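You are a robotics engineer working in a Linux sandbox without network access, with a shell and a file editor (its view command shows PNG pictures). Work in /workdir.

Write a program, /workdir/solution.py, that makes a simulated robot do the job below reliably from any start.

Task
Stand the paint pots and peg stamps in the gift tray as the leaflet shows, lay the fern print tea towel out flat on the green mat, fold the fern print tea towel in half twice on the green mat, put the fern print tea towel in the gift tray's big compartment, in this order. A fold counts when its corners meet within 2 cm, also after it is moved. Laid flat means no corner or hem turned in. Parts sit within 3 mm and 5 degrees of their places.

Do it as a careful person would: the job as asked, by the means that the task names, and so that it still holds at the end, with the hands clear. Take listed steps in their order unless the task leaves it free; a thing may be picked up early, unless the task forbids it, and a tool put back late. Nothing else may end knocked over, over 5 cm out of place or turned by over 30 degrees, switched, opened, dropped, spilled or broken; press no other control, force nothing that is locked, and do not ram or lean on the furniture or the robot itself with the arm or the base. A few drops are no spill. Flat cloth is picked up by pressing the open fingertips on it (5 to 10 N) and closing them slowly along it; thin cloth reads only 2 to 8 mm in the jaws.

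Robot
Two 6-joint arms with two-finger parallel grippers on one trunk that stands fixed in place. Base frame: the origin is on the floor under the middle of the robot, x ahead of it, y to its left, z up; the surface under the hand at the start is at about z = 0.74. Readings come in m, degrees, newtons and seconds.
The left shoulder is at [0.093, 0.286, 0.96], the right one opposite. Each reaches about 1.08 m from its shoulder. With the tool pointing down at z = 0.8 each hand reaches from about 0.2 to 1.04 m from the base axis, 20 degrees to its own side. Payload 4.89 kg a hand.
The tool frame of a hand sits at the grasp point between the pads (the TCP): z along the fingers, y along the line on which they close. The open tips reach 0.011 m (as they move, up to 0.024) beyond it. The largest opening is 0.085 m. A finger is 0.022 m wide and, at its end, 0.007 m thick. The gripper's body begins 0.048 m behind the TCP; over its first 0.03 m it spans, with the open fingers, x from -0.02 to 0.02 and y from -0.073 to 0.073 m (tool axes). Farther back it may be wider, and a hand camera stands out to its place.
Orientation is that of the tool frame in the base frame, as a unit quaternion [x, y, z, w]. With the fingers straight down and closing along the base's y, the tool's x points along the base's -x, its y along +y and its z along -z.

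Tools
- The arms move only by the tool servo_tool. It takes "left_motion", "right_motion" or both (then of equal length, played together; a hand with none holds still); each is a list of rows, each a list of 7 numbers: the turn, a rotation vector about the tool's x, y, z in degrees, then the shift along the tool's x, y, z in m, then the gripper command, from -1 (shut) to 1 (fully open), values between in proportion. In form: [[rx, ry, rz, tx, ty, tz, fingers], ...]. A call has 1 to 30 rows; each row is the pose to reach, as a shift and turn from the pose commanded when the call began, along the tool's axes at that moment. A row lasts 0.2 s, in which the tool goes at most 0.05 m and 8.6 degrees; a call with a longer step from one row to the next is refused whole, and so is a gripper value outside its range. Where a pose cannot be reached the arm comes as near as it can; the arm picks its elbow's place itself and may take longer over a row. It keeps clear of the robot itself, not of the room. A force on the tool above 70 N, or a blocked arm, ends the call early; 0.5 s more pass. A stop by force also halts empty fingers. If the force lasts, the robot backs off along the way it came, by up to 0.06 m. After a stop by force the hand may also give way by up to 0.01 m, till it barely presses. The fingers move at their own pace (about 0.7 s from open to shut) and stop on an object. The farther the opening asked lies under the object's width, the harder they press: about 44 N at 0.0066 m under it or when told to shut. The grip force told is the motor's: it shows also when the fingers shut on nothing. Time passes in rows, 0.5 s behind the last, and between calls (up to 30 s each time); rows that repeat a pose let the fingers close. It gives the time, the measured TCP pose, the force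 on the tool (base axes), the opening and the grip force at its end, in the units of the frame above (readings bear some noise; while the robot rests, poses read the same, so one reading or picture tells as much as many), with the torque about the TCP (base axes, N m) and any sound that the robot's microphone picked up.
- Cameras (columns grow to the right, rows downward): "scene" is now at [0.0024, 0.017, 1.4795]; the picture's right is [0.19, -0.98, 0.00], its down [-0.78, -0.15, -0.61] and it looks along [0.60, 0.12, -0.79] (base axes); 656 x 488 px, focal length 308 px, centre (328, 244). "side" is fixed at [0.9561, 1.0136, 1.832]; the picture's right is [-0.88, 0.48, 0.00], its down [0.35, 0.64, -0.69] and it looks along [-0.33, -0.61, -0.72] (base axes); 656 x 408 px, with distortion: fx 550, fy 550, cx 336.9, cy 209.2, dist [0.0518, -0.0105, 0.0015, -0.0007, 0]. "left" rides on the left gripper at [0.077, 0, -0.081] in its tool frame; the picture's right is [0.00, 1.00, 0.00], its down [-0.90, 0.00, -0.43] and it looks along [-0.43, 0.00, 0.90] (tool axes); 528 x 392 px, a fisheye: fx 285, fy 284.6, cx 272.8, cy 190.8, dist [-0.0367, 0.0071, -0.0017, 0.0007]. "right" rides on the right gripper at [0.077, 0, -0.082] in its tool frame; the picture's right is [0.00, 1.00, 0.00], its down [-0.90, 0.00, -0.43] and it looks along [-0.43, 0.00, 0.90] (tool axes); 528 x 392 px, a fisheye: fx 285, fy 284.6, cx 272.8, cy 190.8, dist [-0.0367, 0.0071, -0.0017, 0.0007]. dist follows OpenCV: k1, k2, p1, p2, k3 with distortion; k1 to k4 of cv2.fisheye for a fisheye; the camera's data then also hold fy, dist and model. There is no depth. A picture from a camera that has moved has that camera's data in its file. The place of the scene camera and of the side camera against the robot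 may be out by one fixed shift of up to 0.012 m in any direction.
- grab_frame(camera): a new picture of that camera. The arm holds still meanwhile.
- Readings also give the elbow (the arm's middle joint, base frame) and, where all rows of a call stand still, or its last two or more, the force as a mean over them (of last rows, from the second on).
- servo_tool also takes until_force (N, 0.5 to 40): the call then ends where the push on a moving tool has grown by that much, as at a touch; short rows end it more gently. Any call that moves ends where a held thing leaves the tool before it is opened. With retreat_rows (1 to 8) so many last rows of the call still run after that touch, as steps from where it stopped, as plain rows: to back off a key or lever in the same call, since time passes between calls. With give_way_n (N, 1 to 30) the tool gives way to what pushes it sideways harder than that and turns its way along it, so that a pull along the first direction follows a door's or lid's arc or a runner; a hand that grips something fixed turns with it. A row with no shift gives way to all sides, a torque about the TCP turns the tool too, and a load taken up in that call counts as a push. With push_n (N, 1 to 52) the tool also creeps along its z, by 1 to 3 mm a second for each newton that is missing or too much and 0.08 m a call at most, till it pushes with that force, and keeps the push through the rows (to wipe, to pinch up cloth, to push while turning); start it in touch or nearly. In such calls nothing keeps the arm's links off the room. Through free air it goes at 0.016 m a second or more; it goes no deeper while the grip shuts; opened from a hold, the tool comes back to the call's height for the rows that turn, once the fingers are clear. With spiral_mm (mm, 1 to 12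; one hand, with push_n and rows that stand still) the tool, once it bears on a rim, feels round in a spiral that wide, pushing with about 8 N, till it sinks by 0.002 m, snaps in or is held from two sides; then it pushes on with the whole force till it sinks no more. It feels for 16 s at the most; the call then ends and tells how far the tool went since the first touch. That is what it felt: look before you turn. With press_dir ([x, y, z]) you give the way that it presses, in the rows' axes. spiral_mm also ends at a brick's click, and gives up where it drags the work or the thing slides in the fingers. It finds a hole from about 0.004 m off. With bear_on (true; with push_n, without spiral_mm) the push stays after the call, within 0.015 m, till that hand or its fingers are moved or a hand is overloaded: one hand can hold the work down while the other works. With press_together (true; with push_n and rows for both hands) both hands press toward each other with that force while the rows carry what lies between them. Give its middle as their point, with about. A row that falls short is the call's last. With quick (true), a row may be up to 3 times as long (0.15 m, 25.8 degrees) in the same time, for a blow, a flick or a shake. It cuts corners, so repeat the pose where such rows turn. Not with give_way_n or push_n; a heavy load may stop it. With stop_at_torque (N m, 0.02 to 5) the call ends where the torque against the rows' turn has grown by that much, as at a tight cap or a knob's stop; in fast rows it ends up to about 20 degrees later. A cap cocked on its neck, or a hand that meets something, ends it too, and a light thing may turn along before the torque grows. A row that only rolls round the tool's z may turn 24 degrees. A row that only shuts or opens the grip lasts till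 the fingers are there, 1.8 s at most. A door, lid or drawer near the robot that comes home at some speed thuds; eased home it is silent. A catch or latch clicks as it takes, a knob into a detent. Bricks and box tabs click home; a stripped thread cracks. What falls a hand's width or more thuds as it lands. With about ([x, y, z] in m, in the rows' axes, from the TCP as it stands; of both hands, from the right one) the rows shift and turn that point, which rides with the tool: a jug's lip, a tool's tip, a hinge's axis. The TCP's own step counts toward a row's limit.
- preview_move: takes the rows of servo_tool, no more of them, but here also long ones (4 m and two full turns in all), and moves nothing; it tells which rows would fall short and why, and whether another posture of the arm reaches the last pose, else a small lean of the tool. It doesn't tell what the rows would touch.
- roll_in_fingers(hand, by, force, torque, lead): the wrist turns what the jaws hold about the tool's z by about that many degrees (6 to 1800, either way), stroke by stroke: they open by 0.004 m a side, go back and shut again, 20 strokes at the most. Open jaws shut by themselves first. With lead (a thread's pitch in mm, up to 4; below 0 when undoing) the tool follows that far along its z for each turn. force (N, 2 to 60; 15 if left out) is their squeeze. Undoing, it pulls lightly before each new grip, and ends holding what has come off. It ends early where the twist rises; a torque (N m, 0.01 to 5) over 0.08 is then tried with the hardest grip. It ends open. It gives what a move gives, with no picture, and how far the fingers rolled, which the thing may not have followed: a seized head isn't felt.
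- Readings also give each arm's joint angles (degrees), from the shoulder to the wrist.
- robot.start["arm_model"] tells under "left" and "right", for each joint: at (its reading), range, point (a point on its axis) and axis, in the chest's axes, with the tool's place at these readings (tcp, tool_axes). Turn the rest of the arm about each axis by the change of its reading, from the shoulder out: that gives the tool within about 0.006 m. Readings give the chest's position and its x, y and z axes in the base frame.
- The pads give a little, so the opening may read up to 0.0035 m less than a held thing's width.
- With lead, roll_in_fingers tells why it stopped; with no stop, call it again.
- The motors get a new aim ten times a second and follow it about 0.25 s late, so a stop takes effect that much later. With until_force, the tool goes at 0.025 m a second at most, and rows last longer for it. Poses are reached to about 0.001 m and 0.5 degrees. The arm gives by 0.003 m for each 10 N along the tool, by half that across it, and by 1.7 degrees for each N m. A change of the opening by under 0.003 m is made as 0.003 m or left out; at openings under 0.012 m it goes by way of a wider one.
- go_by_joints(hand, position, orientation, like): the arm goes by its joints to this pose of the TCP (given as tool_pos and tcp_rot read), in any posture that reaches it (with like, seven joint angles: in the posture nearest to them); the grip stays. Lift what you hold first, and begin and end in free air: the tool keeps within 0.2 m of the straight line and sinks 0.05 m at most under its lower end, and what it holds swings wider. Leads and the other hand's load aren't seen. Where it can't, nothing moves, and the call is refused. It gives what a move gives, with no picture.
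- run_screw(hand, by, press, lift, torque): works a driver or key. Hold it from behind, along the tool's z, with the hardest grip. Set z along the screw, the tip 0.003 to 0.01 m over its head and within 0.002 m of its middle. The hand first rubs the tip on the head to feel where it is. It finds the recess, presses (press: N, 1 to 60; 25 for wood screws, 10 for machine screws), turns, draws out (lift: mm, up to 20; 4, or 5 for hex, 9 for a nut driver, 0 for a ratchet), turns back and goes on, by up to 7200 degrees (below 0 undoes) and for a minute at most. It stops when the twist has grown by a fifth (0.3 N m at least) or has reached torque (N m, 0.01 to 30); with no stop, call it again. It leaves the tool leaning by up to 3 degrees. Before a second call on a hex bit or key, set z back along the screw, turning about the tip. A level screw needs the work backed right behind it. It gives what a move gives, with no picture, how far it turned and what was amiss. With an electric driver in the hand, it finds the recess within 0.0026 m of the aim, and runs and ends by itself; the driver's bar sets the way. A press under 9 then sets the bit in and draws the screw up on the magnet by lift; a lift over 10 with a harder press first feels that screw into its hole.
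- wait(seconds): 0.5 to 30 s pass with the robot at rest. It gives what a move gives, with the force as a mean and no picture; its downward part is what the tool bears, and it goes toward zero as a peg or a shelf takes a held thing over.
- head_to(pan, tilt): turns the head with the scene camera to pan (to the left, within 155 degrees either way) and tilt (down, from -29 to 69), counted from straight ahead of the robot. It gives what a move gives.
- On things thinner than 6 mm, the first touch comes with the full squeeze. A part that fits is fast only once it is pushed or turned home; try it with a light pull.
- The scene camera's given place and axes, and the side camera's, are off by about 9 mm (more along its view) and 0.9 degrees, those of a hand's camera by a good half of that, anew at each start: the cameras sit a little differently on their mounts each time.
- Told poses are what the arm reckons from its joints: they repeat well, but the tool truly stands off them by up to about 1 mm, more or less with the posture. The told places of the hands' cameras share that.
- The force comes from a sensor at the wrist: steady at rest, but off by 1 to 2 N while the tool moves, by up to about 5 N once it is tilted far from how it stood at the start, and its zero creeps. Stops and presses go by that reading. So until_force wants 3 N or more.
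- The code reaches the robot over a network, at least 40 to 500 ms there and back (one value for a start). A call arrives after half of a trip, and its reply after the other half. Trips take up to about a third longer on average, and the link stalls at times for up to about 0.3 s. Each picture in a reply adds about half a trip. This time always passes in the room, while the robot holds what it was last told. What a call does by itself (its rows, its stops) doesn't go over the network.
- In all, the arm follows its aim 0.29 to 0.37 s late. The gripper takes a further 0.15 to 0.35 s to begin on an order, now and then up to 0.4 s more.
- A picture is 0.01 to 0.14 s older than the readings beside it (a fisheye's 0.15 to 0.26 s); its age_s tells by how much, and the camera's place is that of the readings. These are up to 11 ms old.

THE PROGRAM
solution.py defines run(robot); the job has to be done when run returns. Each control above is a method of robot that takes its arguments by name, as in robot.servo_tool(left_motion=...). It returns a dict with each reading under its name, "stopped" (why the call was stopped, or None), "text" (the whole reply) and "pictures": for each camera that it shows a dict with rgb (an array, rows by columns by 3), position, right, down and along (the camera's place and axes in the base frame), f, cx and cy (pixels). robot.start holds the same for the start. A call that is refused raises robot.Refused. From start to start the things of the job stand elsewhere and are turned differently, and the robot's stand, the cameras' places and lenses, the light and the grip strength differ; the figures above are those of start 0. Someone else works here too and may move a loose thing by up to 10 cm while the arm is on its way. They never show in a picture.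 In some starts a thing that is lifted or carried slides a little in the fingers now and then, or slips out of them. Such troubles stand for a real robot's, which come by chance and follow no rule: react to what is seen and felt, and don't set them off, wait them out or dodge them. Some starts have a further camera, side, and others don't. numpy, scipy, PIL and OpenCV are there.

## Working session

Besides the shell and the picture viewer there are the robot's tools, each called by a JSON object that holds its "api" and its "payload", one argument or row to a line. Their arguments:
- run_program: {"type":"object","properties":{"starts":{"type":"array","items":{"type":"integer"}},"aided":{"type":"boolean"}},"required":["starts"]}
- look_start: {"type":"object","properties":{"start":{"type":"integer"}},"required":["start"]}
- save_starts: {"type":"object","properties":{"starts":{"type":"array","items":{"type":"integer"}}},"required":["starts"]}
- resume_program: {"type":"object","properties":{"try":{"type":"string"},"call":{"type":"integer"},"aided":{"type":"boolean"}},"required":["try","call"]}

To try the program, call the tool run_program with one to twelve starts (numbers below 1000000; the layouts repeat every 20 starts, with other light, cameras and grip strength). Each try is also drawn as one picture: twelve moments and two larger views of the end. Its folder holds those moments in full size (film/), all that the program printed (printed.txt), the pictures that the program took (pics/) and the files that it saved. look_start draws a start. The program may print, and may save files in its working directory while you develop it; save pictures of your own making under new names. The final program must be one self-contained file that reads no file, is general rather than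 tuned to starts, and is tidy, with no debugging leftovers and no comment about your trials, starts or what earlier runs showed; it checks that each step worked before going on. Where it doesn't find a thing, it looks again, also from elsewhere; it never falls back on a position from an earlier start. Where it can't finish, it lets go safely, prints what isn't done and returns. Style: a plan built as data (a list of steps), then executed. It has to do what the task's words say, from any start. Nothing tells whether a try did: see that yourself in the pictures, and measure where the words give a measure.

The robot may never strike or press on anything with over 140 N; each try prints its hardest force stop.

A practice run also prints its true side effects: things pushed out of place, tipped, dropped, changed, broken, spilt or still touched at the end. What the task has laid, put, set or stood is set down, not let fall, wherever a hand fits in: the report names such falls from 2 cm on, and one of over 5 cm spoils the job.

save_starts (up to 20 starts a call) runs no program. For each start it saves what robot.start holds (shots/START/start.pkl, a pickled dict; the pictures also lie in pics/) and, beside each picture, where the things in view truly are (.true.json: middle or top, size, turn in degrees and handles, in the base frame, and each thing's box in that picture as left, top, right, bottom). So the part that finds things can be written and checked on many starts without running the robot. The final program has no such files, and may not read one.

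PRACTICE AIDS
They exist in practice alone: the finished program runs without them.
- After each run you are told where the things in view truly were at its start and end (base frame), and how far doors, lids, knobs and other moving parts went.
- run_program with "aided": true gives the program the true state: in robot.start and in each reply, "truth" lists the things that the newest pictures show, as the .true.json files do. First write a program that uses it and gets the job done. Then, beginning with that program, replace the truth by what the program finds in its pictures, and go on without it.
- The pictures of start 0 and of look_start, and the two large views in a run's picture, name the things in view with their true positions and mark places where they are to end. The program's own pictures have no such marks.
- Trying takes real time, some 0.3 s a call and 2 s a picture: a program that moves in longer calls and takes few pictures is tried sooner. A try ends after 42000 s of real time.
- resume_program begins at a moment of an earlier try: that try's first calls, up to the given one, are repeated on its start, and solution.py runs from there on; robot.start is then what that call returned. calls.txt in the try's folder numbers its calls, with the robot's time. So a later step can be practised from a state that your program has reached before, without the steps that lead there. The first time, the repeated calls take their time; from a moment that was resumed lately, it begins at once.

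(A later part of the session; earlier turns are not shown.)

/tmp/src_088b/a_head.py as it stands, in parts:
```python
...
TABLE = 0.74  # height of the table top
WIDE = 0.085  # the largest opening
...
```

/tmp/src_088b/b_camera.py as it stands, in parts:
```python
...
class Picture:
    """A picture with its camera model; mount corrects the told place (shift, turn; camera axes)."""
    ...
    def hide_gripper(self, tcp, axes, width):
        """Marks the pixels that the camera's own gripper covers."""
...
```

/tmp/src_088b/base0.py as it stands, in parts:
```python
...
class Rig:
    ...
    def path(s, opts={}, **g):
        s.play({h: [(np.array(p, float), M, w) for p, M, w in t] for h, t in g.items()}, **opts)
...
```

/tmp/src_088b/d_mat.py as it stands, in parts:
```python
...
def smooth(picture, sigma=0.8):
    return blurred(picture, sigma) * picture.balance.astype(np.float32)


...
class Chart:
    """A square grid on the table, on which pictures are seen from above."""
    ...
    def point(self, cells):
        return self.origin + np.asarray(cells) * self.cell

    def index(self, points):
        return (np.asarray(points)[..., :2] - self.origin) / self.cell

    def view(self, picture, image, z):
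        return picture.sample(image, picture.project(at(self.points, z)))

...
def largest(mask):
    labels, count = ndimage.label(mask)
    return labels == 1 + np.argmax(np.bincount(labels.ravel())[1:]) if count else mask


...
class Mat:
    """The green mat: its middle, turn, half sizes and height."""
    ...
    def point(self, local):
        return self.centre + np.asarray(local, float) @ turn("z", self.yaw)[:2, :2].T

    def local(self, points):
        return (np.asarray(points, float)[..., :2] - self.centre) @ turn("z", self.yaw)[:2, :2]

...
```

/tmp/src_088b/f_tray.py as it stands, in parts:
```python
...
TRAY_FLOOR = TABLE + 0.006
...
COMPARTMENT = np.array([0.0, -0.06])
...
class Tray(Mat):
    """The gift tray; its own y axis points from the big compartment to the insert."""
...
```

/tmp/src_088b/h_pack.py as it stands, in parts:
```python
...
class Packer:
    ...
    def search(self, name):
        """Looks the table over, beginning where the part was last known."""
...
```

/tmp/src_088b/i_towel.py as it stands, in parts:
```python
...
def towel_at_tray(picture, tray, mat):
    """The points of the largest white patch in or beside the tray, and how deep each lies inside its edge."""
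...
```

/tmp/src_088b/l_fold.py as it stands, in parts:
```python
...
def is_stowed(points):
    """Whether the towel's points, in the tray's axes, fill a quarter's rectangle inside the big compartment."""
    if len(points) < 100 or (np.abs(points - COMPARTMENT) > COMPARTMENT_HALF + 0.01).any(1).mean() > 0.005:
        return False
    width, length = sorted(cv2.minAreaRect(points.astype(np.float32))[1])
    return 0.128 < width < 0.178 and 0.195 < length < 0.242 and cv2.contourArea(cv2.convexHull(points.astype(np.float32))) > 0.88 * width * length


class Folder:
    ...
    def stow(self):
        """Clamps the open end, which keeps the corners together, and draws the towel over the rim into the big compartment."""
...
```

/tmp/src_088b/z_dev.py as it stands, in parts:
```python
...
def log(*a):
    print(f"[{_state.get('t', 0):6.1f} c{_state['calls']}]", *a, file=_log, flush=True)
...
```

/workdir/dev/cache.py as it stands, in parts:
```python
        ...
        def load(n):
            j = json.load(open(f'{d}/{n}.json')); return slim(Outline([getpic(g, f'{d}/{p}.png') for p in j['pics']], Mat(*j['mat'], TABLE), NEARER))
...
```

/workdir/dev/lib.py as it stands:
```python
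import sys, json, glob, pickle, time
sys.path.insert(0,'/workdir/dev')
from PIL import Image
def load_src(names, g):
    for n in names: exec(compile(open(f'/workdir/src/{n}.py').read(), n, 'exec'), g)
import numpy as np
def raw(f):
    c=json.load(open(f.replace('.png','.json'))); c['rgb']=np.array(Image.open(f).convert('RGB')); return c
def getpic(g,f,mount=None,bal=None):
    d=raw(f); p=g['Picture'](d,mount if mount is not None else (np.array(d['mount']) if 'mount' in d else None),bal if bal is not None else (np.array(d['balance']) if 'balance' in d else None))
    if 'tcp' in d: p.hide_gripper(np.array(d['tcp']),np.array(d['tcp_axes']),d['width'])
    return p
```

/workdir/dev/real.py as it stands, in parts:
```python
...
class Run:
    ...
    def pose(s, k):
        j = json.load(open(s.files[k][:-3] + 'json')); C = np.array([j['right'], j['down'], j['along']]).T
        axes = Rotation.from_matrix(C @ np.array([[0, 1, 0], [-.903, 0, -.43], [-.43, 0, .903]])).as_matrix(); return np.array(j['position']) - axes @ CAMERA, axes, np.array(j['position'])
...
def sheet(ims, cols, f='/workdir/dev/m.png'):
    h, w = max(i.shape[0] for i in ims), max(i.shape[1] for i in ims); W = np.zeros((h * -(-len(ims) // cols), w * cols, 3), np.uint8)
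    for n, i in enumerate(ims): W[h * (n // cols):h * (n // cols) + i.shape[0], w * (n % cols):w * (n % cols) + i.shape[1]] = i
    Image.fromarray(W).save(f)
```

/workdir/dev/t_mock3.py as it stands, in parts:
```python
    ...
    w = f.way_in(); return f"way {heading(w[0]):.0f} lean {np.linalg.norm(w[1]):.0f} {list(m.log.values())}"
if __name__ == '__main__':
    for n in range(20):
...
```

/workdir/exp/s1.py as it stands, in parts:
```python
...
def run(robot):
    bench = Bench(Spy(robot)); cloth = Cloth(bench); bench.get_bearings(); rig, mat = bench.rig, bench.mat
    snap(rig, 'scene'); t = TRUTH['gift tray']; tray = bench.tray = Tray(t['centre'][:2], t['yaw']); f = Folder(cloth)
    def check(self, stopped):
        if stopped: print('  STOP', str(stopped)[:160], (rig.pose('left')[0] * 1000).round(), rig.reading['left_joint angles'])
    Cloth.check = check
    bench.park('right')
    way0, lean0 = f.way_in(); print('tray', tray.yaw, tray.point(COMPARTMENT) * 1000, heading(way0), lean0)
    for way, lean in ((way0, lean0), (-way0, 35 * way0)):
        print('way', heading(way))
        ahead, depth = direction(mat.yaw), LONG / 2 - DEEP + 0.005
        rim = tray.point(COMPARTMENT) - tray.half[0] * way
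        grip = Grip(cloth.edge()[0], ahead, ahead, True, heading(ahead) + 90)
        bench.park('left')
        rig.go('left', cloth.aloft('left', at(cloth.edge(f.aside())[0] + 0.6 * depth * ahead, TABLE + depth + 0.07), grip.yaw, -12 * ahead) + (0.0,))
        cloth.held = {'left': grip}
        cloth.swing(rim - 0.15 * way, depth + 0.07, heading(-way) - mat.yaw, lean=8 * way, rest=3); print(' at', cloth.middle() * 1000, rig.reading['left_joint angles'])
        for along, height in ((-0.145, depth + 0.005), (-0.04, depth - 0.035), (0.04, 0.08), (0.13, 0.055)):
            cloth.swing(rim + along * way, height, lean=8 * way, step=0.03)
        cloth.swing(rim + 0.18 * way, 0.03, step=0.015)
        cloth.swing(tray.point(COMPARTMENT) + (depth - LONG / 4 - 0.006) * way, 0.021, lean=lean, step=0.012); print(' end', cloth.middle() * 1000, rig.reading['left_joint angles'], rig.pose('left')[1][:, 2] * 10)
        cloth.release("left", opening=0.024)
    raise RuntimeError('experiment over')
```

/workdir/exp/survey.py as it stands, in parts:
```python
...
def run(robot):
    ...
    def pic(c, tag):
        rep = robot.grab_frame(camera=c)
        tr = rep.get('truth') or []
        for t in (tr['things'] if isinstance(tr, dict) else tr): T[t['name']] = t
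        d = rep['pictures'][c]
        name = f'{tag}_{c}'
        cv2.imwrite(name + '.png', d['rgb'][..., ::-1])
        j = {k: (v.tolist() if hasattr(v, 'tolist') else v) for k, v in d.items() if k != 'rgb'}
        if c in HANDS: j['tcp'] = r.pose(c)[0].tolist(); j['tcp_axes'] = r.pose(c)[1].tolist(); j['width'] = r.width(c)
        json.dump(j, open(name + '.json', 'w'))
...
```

View /workdir/dev/m.png

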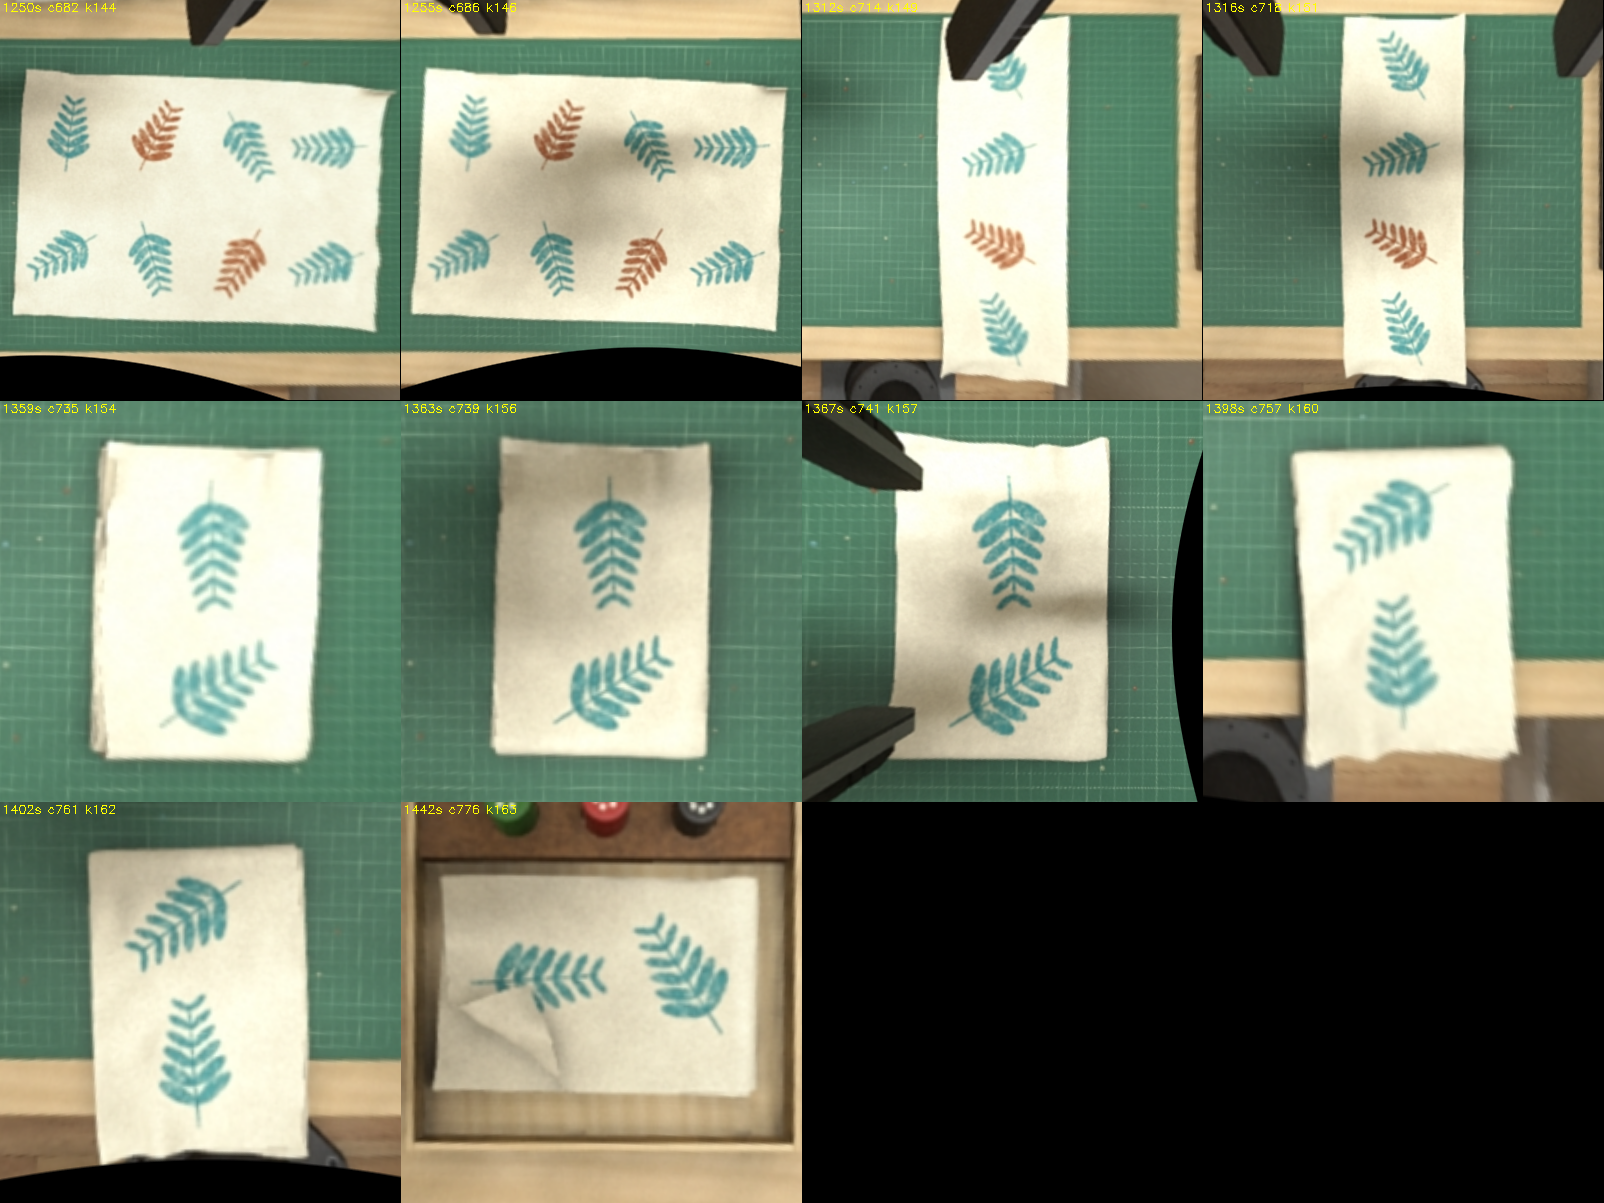

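```bash
cd /workdir; cat src/i_towel.py; cat > dev/t_st.py <<'EOF'
from real import *
out = []
for d in sorted(glob.glob('runs/0[78]*')):
    try: txt = open(d + '/printed.txt').read()
    except Exception: continue
    m = re.search(r'Done at (\d+) s: put the towel', txt)
    if m and not os.path.exists(d + '/log.txt'):
        r = Run(d); k = len(r.t) - 1; out.append((d[5:], r.files[k], r.mount['left'], r.bal['left'], r.pose(k)[:2], (r.tray.centre, r.tray.yaw), r.mat.__dict__))
    elif os.path.exists(d + '/log.txt') and re.search(r'^stow ', txt, re.M):
        print(d, re.search(r'^stow .*', txt, re.M).group(0), sorted(glob.glob(d + '/p*_left.png'))[-1])
pickle.dump(out, open('/tmp/stows.pkl', 'wb')); print([o[0] for o in out])
EOF
python dev/t_st.py
```

```text
# ---------------------------------------------------------------- seeing the towel

LONG, SHORT = 0.434, 0.295  # the towel's sides
FERN_PITCH = np.array([LONG / 4, SHORT / 2])  # the print has two rows of four ferns
PACE = 0.002  # spacing of an outline's points
MARGIN = 0.04  # from the mat to the table's front edge


def is_white(colour, balance):
    """Where an image is neutral in colour, except where that comes from overexposed wood."""
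    red, green, blue = np.moveaxis(colour, -1, 0)
    bright = (green > 247) & (blue > 0.78 * green) & (blue < 243 * balance[2])
    glare = ndimage.binary_propagation(opened(bright & (blue < 0.83 * green), 2), mask=bright)
    return (red > 0.88 * green) & (red < 1.14 * green) & (blue > 0.82 * green) & (blue < 1.08 * green) & ~glare


def towel_at_tray(picture, tray, mat):
    """The points of the largest white patch in or beside the tray, and how deep each lies inside its edge."""
    chart = Chart(tray.point(COMPARTMENT), 0.3, 0.002)
    colour = chart.view(picture, smooth(picture), TRAY_FLOOR + 0.004)
    in_tray = (np.abs(tray.local(chart.points)) < tray.half + 0.01).all(-1)
    ahead = mat.local(chart.points)[..., 0]
    white = is_white(colour, picture.balance) & (colour[..., 1] > np.percentile(colour[in_tray, 1], 30)) & (in_tray | (np.abs(ahead) < mat.half[0] + 0.02))
    patch = ndimage.binary_fill_holes(closed(largest(opened(white, 2)), 6))
    return chart.points[patch], ndimage.distance_transform_edt(patch)[patch] * chart.cell


def towel_mask(picture, chart, mat):
    """Where a picture shows the towel on a chart of the table top, and where it shows anything at all."""
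    colour = chart.view(picture, smooth(picture, 0.6), TABLE)
    seen = chart.view(picture, picture.clear.astype(np.float32), TABLE) > 0.99
    red, green, blue = np.moveaxis(colour, -1, 0)
    on_mat = (np.abs(mat.local(chart.points)) < mat.half - 0.003).all(-1)
    bare = is_mat(colour) & (blue < 0.885 * green)
    level = np.median(green[bare & on_mat & seen]) if (bare & on_mat & seen).any() else 80.0
    white = is_white(colour, picture.balance) & (green > 0.95 * level)
    teal = (red < 0.9 * green) & (blue > 0.885 * green) & (green > 0.8 * level)
    brown = (red > 1.1 * green) & (red < 1.8 * green) & (blue + 0.36 * red > 1.21 * green) & (blue < 0.9 * green) & (green > 0.6 * level)
    cloth = np.where(on_mat, ~bare & (colour.max(-1) > 0.4 * level), white | teal | brown) & seen
    beyond = -mat.half[0] - MARGIN - mat.local(chart.points)[..., 0]
    brink = chart.points + (beyond[..., None] + 0.005) * direction(mat.yaw)
    floor = (beyond > 0.05) | (white & (green < 0.7 * chart.lookup(green, brink)))
    cloth &= (beyond < 0) | (chart.lookup(ndimage.binary_dilation(cloth | ~seen, iterations=3), brink) & ~floor)
    labels, count = ndimage.label(opened(closed(opened(cloth, 1), 1), 2))
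    pieces = 1 + np.flatnonzero(ndimage.sum(white & on_mat, labels, 1 + np.arange(count)) * chart.cell ** 2 > 0.001)
    return ndimage.binary_fill_holes(np.isin(labels, pieces)), seen


def resample(ring):
    """A closed line with its points evenly spaced."""
    ring = np.r_[ring, ring[:1]]
    steps = np.r_[0, np.cumsum(np.linalg.norm(np.diff(ring[:, :2], axis=0), axis=1))]
    marks = np.linspace(0, steps[-1], int(steps[-1] / PACE), endpoint=False)
    return np.stack([np.interp(marks, steps, column) for column in ring.T], -1)


def fit_line(points):
    """Middle, direction (from the first point to the last) and scatter of the line through points."""
    middle = points.mean(0)
    way = np.linalg.svd(points - middle, full_matrices=False)[2][0]
    way = way * np.sign(way @ (points[-1] - points[0]) + 1e-12)
    return middle, way, float(np.std((points - middle) @ left_of(way)))


def crossing(line, other):
    """Where two lines, each given by a point and a direction, meet."""
    return line[0] + line[1] * ((other[0] - line[0]) @ left_of(other[1])) / (line[1] @ left_of(other[1]))


def side_lengths(polygon):
    return np.sort(np.linalg.norm(polygon - np.roll(polygon, 1, 0), axis=1))


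def signed_depth(mask):
    """How many cells each cell lies inside a mask's edge; below zero outside."""
    depth = ndimage.distance_transform_edt(mask) - ndimage.distance_transform_edt(~mask)
    return depth - 0.5 * np.sign(depth)


class Corner:
    """A bend of the outline: its tip, the ways along both edges, and how unlike a bare corner of the towel it is."""

    def __init__(self, outline, index):
        arcs = [outline.arc(index + way * 4, index + way * 20) for way in (1, -1)]
        (first, ahead, scatter), (second, behind, other_scatter) = (fit_line(arc[:, :2]) for arc in arcs)
        self.angle = (heading(behind) - heading(ahead)) % 360
        self.inward = direction(heading(ahead) + self.angle / 2)
        self.tip = outline.points[index]
        if 25 < self.angle < 155:
            self.tip = crossing((first, ahead), (second, behind))
        self.height = max(float(np.mean(arc[:, 2])) for arc in arcs)
        self.flaw = (abs(self.angle - 90) / 15 + max(self.height - 0.003, 0) / 0.008 + max(scatter, other_scatter) / 0.002
                     + max(distance(self.tip, outline.points[index]) - 0.004, 0) / 0.005)


class Outline:
    """The towel's outline from above, anticlockwise, with the height of the edge from its shift between views."""

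    def __init__(self, pictures, mat, nearer=0.0):
        chart = self.chart = Chart(mat.point([-nearer / 2, 0.0]), mat.half + [0.028 + nearer / 2, 0.07], 0.0012)
        masks, seen = (np.array(layers) for layers in zip(*(towel_mask(p, chart, mat) for p in pictures)))
        self.mask = ndimage.binary_fill_holes(largest(2 * masks.sum(0) >= np.maximum(seen.sum(0), 1)))
        if self.mask.sum() * chart.cell ** 2 < 0.004:
            raise Trouble("the towel isn't to be seen")
        ring = max(cv2.findContours(self.mask.astype(np.uint8), cv2.RETR_EXTERNAL, cv2.CHAIN_APPROX_NONE)[0], key=len)[::-1, 0]
        ring = resample(ndimage.gaussian_filter1d(chart.point(ring), 1.5, axis=0, mode="wrap"))
        tangents = np.roll(ring, -2, 0) - np.roll(ring, 2, 0)
        normals = tangents[:, ::-1] * [1, -1] / np.maximum(np.linalg.norm(tangents, axis=1, keepdims=True), 1e-9)
        cells = chart.index(ring)[:, ::-1].T
        shifts, slopes, weights = [], [], []
        for picture, mask, clear in zip(pictures, masks, seen):
            shifts.append(ndimage.map_coordinates(signed_depth(mask), cells, order=1, mode="nearest") * chart.cell)
            slopes.append(((ring - picture.place[:2]) * normals).sum(1) / (picture.place[2] - TABLE))
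            margin = chart.lookup(ndimage.distance_transform_edt(clear), ring) * chart.cell
            weights.append(margin > np.abs(shifts[-1]) + 0.004)
        shifts, slopes, weights = np.array(shifts), np.array(slopes), np.array(weights) + 1e-6
        shift, slope = (np.average(values, axis=0, weights=weights) for values in (shifts, slopes))
        moments = [ndimage.gaussian_filter1d((weights * (slopes - slope) * values).sum(0), 2, mode="wrap")
                   for values in (shifts - shift, slopes - slope)]
        heights = np.clip(moments[0] / (moments[1] + 0.003), 0, 0.06)
        ring = resample(np.c_[ring + normals * (shift - heights * slope)[:, None], heights])
        self.points, self.heights = ring[:, :2], ring[:, 2]
        self.area = cv2.contourArea(self.points.astype(np.float32))
        self.centre = chart.points[self.mask].mean(0)
        self.corners = self.find_corners()
        red, green, _ = np.moveaxis([chart.view(picture, smooth(picture, 0.6), TABLE + 0.005) for picture in pictures], -1, 0)
        inner, tint = np.array([ndimage.binary_erosion(mask, iterations=3) for mask in masks]), red / np.maximum(green, 1)
        self.ferns = chart.points[2 * (inner & (np.abs(tint / np.median(tint[inner]) - 1) > 0.12)).sum(0) > inner.sum(0)]

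    def arc(self, first, last):
        """The points from one index to another, with their heights."""
        indices = np.arange(first, last, 1 if last > first else -1) % len(self.points)
        return np.c_[self.points[indices], self.heights[indices]]

    def find_corners(self):
        """The convex bends, the most corner-like first."""
        ahead, behind = (np.roll(self.points, way, 0) - self.points for way in (-8, 8))
        bend = ahead[:, 0] * behind[:, 1] - ahead[:, 1] * behind[:, 0]
        angles = np.degrees(np.arctan2(bend, (ahead * behind).sum(1))) % 360
        peaks = np.flatnonzero((angles == ndimage.minimum_filter1d(angles, 13, mode="wrap")) & (angles < 150))
        return sorted((Corner(self, index) for index in peaks), key=lambda corner: corner.flaw)

    def frame(self):
        """The four points, anticlockwise, where the lines along the sides of a roughly rectangular outline meet."""
        box = cv2.boxPoints(cv2.minAreaRect(self.points.astype(np.float32))).astype(float)
        box = sorted(box, key=lambda point: heading(point - box.mean(0)))
        lines = []
        for first, last in zip(box, np.roll(box, -1, 0)):
            along, inward = ((self.points - first) @ way for way in (unit(last - first), left_of(unit(last - first))))
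            side = self.points[(np.abs(along / distance(first, last) - 0.5) < 0.42) & (inward < 0.04)]
            lines.append(fit_line(side if len(side) > 10 else np.array([first, last])))
        return np.array([crossing(lines[k - 1], lines[k]) for k in range(4)])

    def sides(self):
        """The lengths of the frame's sides, the shortest first."""
        return side_lengths(self.frame())

    def gap(self, point):
        return np.linalg.norm(self.points - point, axis=1).min()

    def gaps(self):
        """How far the outline stays from each point of the frame."""
        return np.array([self.gap(point) for point in self.frame()])

    def on_top(self, corner, end):
        """The share of the print that fits the grid of ferns, if the layer with a long hem from a corner to an end is uppermost."""
        side, bearing, shares = np.sign(corner.inward @ left_of(end - corner.tip)), heading(end - corner.tip), [0.0]
        bearing += np.clip(wrap(heading(corner.inward) - 45 * side - bearing), -10, 10) / 2
        for along in (direction(bearing + slant) for slant in (-3, 0, 3)):
            local = (self.ferns - corner.tip) @ np.array([along, side * left_of(along)]).T
            local = local[((local > 0) & (local < [LONG, SHORT])).all(1)]
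            if len(local):
                shares.append(np.mean(np.linalg.norm(local % FERN_PITCH - FERN_PITCH / 2, axis=1) < 0.04))
        return max(shares)

    def corner_near(self, point):
        return min(self.corners, key=lambda corner: distance(corner.tip, point))

    def shift(self, picture, spot, mat, moved=0.0, most=0.015):
        """How far the outline around a spot is off in a closer picture, beyond a known move; None if it doesn't fit."""
        spot = spot + moved
        chart = Chart(spot, 0.2, 0.001)
        mask, seen = towel_mask(picture, chart, mat)
        points = picture.on_plane(picture.project(at(self.points + moved, TABLE + self.heights)), TABLE)
        margin = ndimage.distance_transform_edt(np.pad(seen, 1))[1:-1, 1:-1] * chart.cell
        points = points[chart.lookup(margin, points) > 0.012]
        if len(points) < 20 or not mask.any():
            return None
        weights = np.exp(-np.linalg.norm(points - spot, axis=1) / 0.06)
        depths = signed_depth(mask) * chart.cell

        def gaps(shift):
            return ndimage.map_coordinates(depths, chart.index(points + shift)[:, ::-1].T, order=1, mode="nearest")

        shift = least_squares(lambda s: np.r_[weights * gaps(s), 0.1 * s], np.zeros(2), x_scale=0.01, loss="soft_l1", f_scale=0.001).x
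        return shift if np.average(np.abs(gaps(shift)), weights=weights) < 0.008 and np.linalg.norm(shift) < most else None


runs/070_start64 stow ab 8 cd 25 bc 16 da 11 ac 18 bd 17 runs/070_start64/p010_left.png
runs/073_start81 stow ab 94 cd 39 bc 26 da 55 ac 78 bd 63 runs/073_start81/p083_left.png
runs/073_start83 stow ab 13 cd 2 bc 8 da 7 ac 6 bd 9 runs/073_start83/p074_left.png
runs/073_start84 stow ab 24 cd 29 bc 168 da 164 ac 152 bd 177 runs/073_start84/p072_left.png
runs/073_start87 stow ab 60 cd 62 bc 199 da 120 ac 148 bd 158 runs/073_start87/p067_left.png
runs/073_start89 stow ab 5 cd 58 bc 26 da 41 ac 22 bd 35 runs/073_start89/p082_left.png
runs/073_start95 stow ab 10 cd 20 bc 13 da 2 ac 20 bd 10 runs/073_start95/p082_left.png
runs/073_start98 stow ab 65 cd 50 bc 129 da 210 ac 166 bd 166 runs/073_start98/p078_left.png
runs/074_start83 stow ab 24 cd 9 bc 9 da 27 ac 23 bd 8 runs/074_start83/p088_left.png
runs/074_start84 stow ab 12 cd 5 bc 5 da 7 ac 12 bd 6 runs/074_start84/p073_left.png
runs/074_start87 stow ab 2 cd 14 bc 10 da 9 ac 11 bd 9 runs/074_start87/p082_left.png
runs/074_start89 stow ab 3 cd 11 bc 8 da 8 ac 11 bd 5 runs/074_start89/p087_left.png
runs/074_start90 stow ab 51 cd 12 bc 42 da 12 ac 20 bd 49 runs/074_start90/p068_left.png
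runs/074_start95 stow ab 16 cd 92 bc 20 da 63 ac 35 bd 75 runs/074_start95/p087_left.png
runs/074_start96 stow ab 6 cd 14 bc 10 da 4 ac 13 bd 9 runs/074_start96/p103_left.png
runs/074_start98 stow ab 10 cd 5 bc 5 da 9 ac 11 bd 3 runs/074_start98/p073_left.png
runs/075_start95 stow ab 2 cd 10 bc 3 da 6 ac 5 bd 8 runs/075_start95/p009_left.png
runs/076_start90 stow ab 39 cd 6 bc 20 da 30 ac 27 bd 22 runs/076_start90/p009_left.png
runs/078_start90 stow ab 13 cd 4 bc 10 da 9 ac 9 bd 11 runs/078_start90/p006_left.png
runs/080_start95 stow ab 4 cd 7 bc 3 da 6 ac 5 bd 7 runs/080_start95/p009_left.png
runs/087_start141 stow ab 18 cd 14 bc 24 da 5 ac 11 bd 15 runs/087_start141/p095_left.png
runs/087_start152 stow ab 14 cd 6 bc 6 da 5 ac 8 bd 12 runs/087_start152/p066_left.png
runs/087_start161 stow ab 8 cd 11 bc 14 da 6 ac 12 bd 11 runs/087_start161/p070_left.png
['086_start120', '086_start121', '086_start123', '086_start127', '086_start129', '086_start130', '086_start132', '086_start135', '086_start136', '086_start138', '088_start180', '088_start182', '088_start183', '088_start185', '088_start186', '088_start188', '088_start191', '088_start194', '088_start195', '088_start197']
```

```bash
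cd /workdir; cat > dev/t_st2.py <<'EOF'
from real import *
def stows():
    for name, f, mount, bal, pose, tray, m in pickle.load(open('/tmp/stows.pkl', 'rb')):
        p = Picture(raw(f), mount, bal); p.hide_gripper(*pose, WIDE); mat = Mat.__new__(Mat); mat.__dict__.update(m)
        tray = Tray(*tray); tray.centre = tray.centre + (pose[0][:2] - [0.05, 0]) - tray.point(COMPARTMENT)
        yield name, p, tray, mat
if __name__ == '__main__':
    ims = []
    for name, p, tray, mat in stows():
        pts = towel_at_tray(p, tray, mat)[0]; ch = Chart(pts.mean(0), 0.135, 0.0009)
        im = np.ascontiguousarray(np.clip(ch.view(p, p.rgb.astype(np.float32), TRAY_FLOOR + 0.008), 0, 255).astype(np.uint8).transpose(1, 0, 2)[::-1, ::-1])
        cv2.putText(im, f'{name} {is_stowed(tray.local(pts))}', (2, 11), 0, 0.4, (255, 255, 0)); ims.append(im)
    sheet(ims, 5)
EOF
python dev/t_st2.py
```

```text
(no output)
```

View /workdir/dev/m.png

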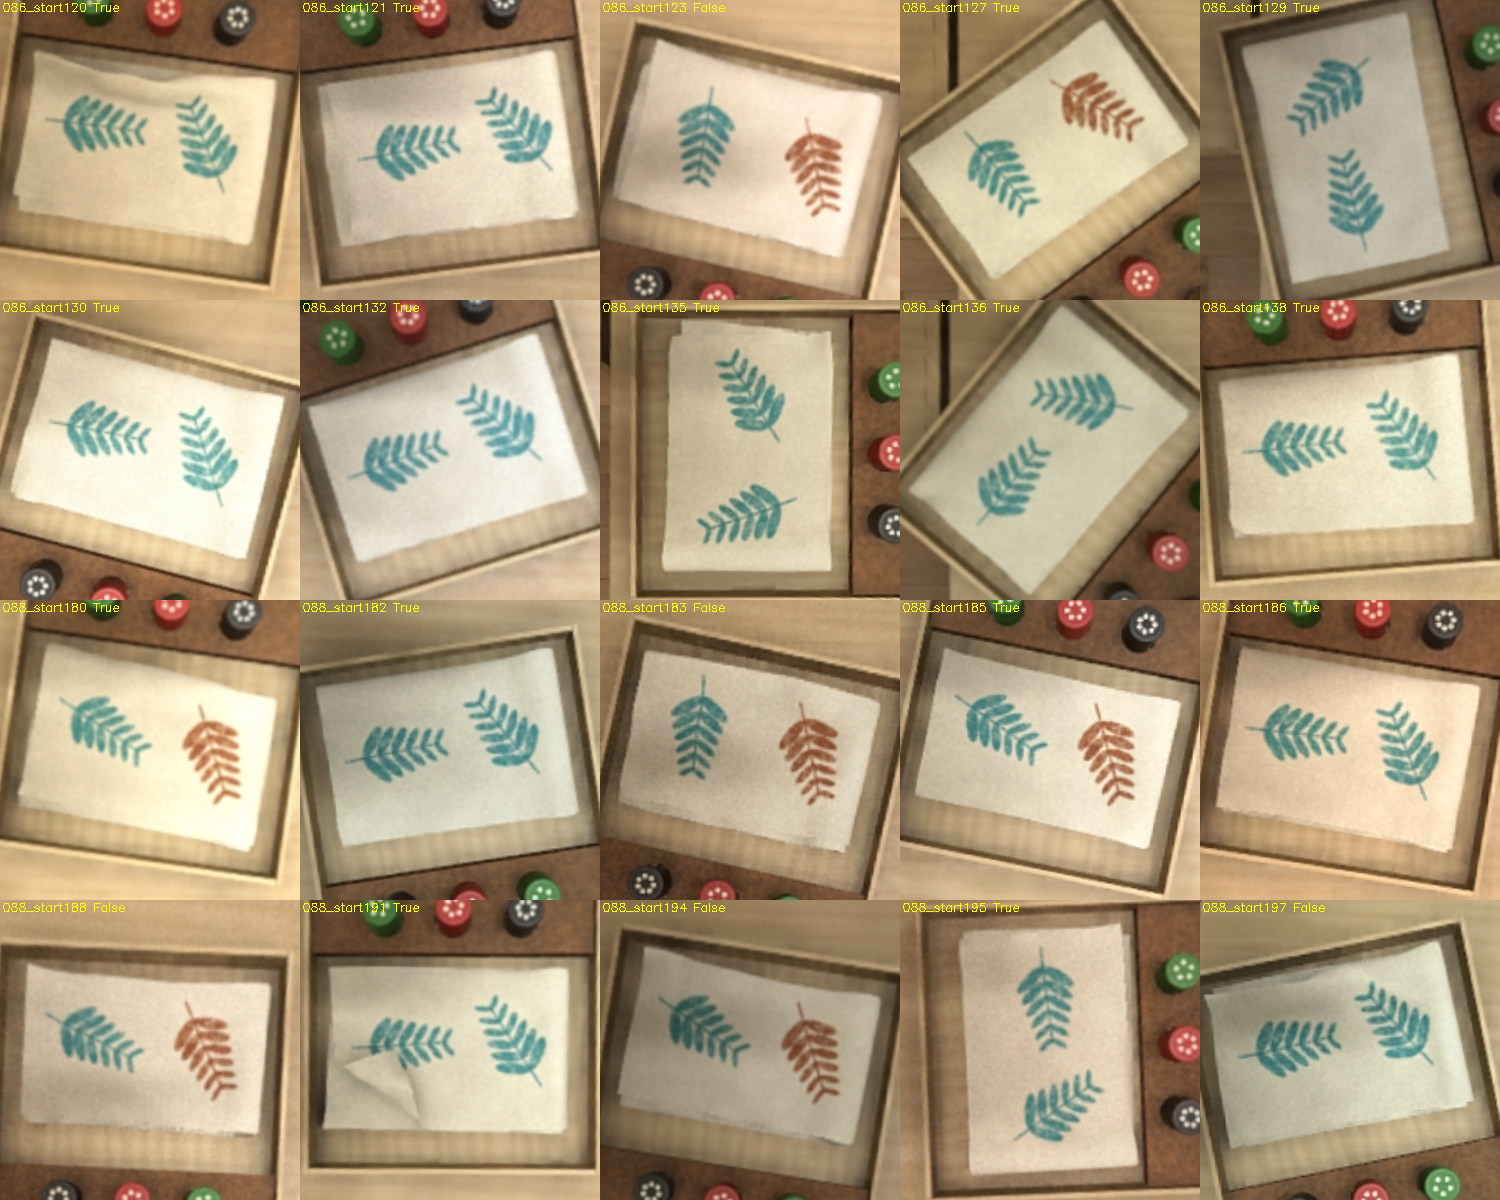

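```bash
cd /workdir; sed -n 1,200p src/b_camera.py | grep -n "def \|class " ; grep -n "def opened\|def closed\|def largest\|def smooth\|def disc" -A4 src/*.py | head -50; cat > dev/t_st3.py <<'EOF'
from t_st2 import *
def dev_stows():
    for d in ['070_start64','073_start81','073_start83','073_start89','073_start95','074_start83','074_start84','074_start87','074_start89','074_start90','074_start95','074_start96','074_start98','075_start95','076_start90','078_start90','080_start95','087_start141','087_start152','087_start161']:
        f = sorted(glob.glob(f'runs/{d}/p*_left.png'))[-1]; j = json.load(open(f[:-3] + 'json'))
        p = Picture(raw(f), np.array(j['mount']), np.array(j['balance'])); p.hide_gripper(np.array(j['tcp']), np.array(j['tcp_axes']), j['width'])
        t = j['truth']['gift tray']; o = sorted(glob.glob(f'runs/{d}/o*.json'))[-1]
        yield d + re.search(r'^stow(.*)', open(f'runs/{d}/printed.txt').read(), re.M).group(1), p, Tray(t['centre'][:2], t['yaw']), Mat(*json.load(open(o))['mat'], TABLE)
def creases(picture, points):
    chart = Chart(points.mean(0), 0.15, 0.001)
    colour = chart.view(picture, smooth(picture, 1.0), TRAY_FLOOR + 0.004)
    inside = np.zeros(colour.shape[:2], np.uint8); cv2.fillConvexPoly(inside, cv2.convexHull(chart.index(points).astype(np.int32)), 1)
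    inside = ndimage.distance_transform_edt(inside) > 14
    tint = colour[..., 0] / np.maximum(colour[..., 1], 1)
    plain = ndimage.distance_transform_edt(np.abs(tint / np.median(tint[inside]) - 1) < 0.05) > 5
    grey = colour.mean(-1); dark = 1 - grey / np.maximum(ndimage.grey_closing(grey, size=13), 1)
    return colour, inside & plain, dark
if __name__ == '__main__':
  ims = []
  for name, p, tray, mat in list(stows()) + list(dev_stows()):
    pts = towel_at_tray(p, tray, mat)[0]
    if len(pts) < 100: print(name, 'none'); continue
    c, m, dark = creases(p, pts); im = np.clip(c, 0, 255).astype(np.uint8); im[m & (dark > 0.05)] = (255, 0, 0); im[m & ~ndimage.binary_erosion(m)] = (0, 0, 255)
    print(name, [int(largest(m & (dark > t)).sum()) if (m & (dark > t)).any() else 0 for t in (0.03, 0.04, 0.05, 0.07, 0.1)])
    im = np.ascontiguousarray(cv2.resize(im.transpose(1, 0, 2)[::-1, ::-1], (220, 220), interpolation=cv2.INTER_AREA)); cv2.putText(im, name.replace('start', '').replace(' ', ''), (2, 11), 0, 0.33, (255, 255, 0)); ims.append(im)
  sheet(ims, 8)
EOF
python dev/t_st3.py
```

```text
3:class Picture:
6:    def __init__(self, data, mount=None, balance=None):
16:    def hide_gripper(self, tcp, axes, width):
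32:    def remount(self, mount):
37:    def bend(self, angle):
41:    def project(self, points):
51:    def rays(self, pixels):
61:    def on_plane(self, pixels, z):
66:    def sample(self, image, pixels):
src/d_mat.py:11:def smooth(picture, sigma=0.8):
src/d_mat.py-12-    return blurred(picture, sigma) * picture.balance.astype(np.float32)
src/d_mat.py-13-
src/d_mat.py-14-
src/d_mat.py-15-def is_mat(colour):
--
src/d_mat.py:48:def disc(radius):
src/d_mat.py-49-    return cv2.getStructuringElement(cv2.MORPH_ELLIPSE, (2 * int(round(radius)) + 1,) * 2)
src/d_mat.py-50-
src/d_mat.py-51-
src/d_mat.py:52:def opened(mask, radius):
src/d_mat.py-53-    return cv2.morphologyEx(mask.astype(np.uint8), cv2.MORPH_OPEN, disc(radius)) > 0
src/d_mat.py-54-
src/d_mat.py-55-
src/d_mat.py:56:def closed(mask, radius):
src/d_mat.py-57-    return cv2.morphologyEx(mask.astype(np.uint8), cv2.MORPH_CLOSE, disc(radius)) > 0
src/d_mat.py-58-
src/d_mat.py-59-
src/d_mat.py:60:def largest(mask):
src/d_mat.py-61-    labels, count = ndimage.label(mask)
src/d_mat.py-62-    return labels == 1 + np.argmax(np.bincount(labels.ravel())[1:]) if count else mask
src/d_mat.py-63-
src/d_mat.py-64-
--
src/j_cloth.py:242:    def smooth_out(self):
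src/j_cloth.py-243-        """Lets go by undoing the pinch: the loose end is swept under the outer finger, which draws the ridge flat."""
src/j_cloth.py-244-        rig, tracks = self.rig, {}
src/j_cloth.py-245-        for hand in (h for h, grip in self.held.items() if not grip.centred):
src/j_cloth.py-246-            axes, spot = rig.aim[hand][1], self.tips(hand)[:2]
086_start120 [765, 657, 538, 334, 43]
086_start121 [20, 3, 0, 0, 0]
086_start123 [21, 0, 0, 0, 0]
086_start127 [0, 0, 0, 0, 0]
086_start129 [10, 0, 0, 0, 0]
086_start130 [23, 21, 17, 15, 10]
086_start132 [9, 8, 5, 2, 0]
086_start135 [21, 5, 0, 0, 0]
086_start136 [0, 0, 0, 0, 0]
086_start138 [10, 2, 1, 0, 0]
088_start180 [0, 0, 0, 0, 0]
088_start182 [0, 0, 0, 0, 0]
088_start183 [45, 8, 0, 0, 0]
088_start185 [0, 0, 0, 0, 0]
088_start186 [23, 0, 0, 0, 0]
088_start188 [45, 12, 0, 0, 0]
088_start191 [865, 760, 671, 378, 150]
088_start194 [30, 0, 0, 0, 0]
088_start195 [28, 2, 1, 0, 0]
088_start197 [121, 42, 14, 0, 0]
070_start64 ab 8 cd 25 bc 16 da 11 ac 18 bd 17 [224, 201, 183, 106, 74]
073_start81 ab 94 cd 39 bc 26 da 55 ac 78 bd 63 [630, 588, 549, 481, 392]
073_start83 ab 13 cd 2 bc 8 da 7 ac 6 bd 9 [0, 0, 0, 0, 0]
073_start89 ab 5 cd 58 bc 26 da 41 ac 22 bd 35 [708, 323, 229, 169, 117]
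073_start95 ab 10 cd 20 bc 13 da 2 ac 20 bd 10 [22, 17, 12, 6, 1]
074_start83 ab 24 cd 9 bc 9 da 27 ac 23 bd 8 [82, 43, 3, 1, 0]
074_start84 ab 12 cd 5 bc 5 da 7 ac 12 bd 6 [102, 79, 33, 17, 15]
074_start87 ab 2 cd 14 bc 10 da 9 ac 11 bd 9 [25, 2, 0, 0, 0]
074_start89 ab 3 cd 11 bc 8 da 8 ac 11 bd 5 [15, 2, 0, 0, 0]
074_start90 ab 51 cd 12 bc 42 da 12 ac 20 bd 49 [31, 4, 0, 0, 0]
074_start95 ab 16 cd 92 bc 20 da 63 ac 35 bd 75 [43, 13, 1, 0, 0]
074_start96 ab 6 cd 14 bc 10 da 4 ac 13 bd 9 [17, 1, 0, 0, 0]
074_start98 ab 10 cd 5 bc 5 da 9 ac 11 bd 3 [24, 14, 12, 7, 4]
075_start95ed True [0, 0, 0, 0, 0]
076_start90ed True [20, 5, 3, 2, 1]
078_start90ed True [5, 5, 5, 3, 3]
080_start95 ab 4 cd 7 bc 3 da 6 ac 5 bd 7 [63, 13, 0, 0, 0]
087_start141 ab 18 cd 14 bc 24 da 5 ac 11 bd 15 [61, 47, 43, 30, 14]
087_start152 ab 14 cd 6 bc 6 da 5 ac 8 bd 12 [43, 41, 37, 27, 17]
087_start161 ab 8 cd 11 bc 14 da 6 ac 12 bd 11 [37, 2, 0, 0, 0]
```

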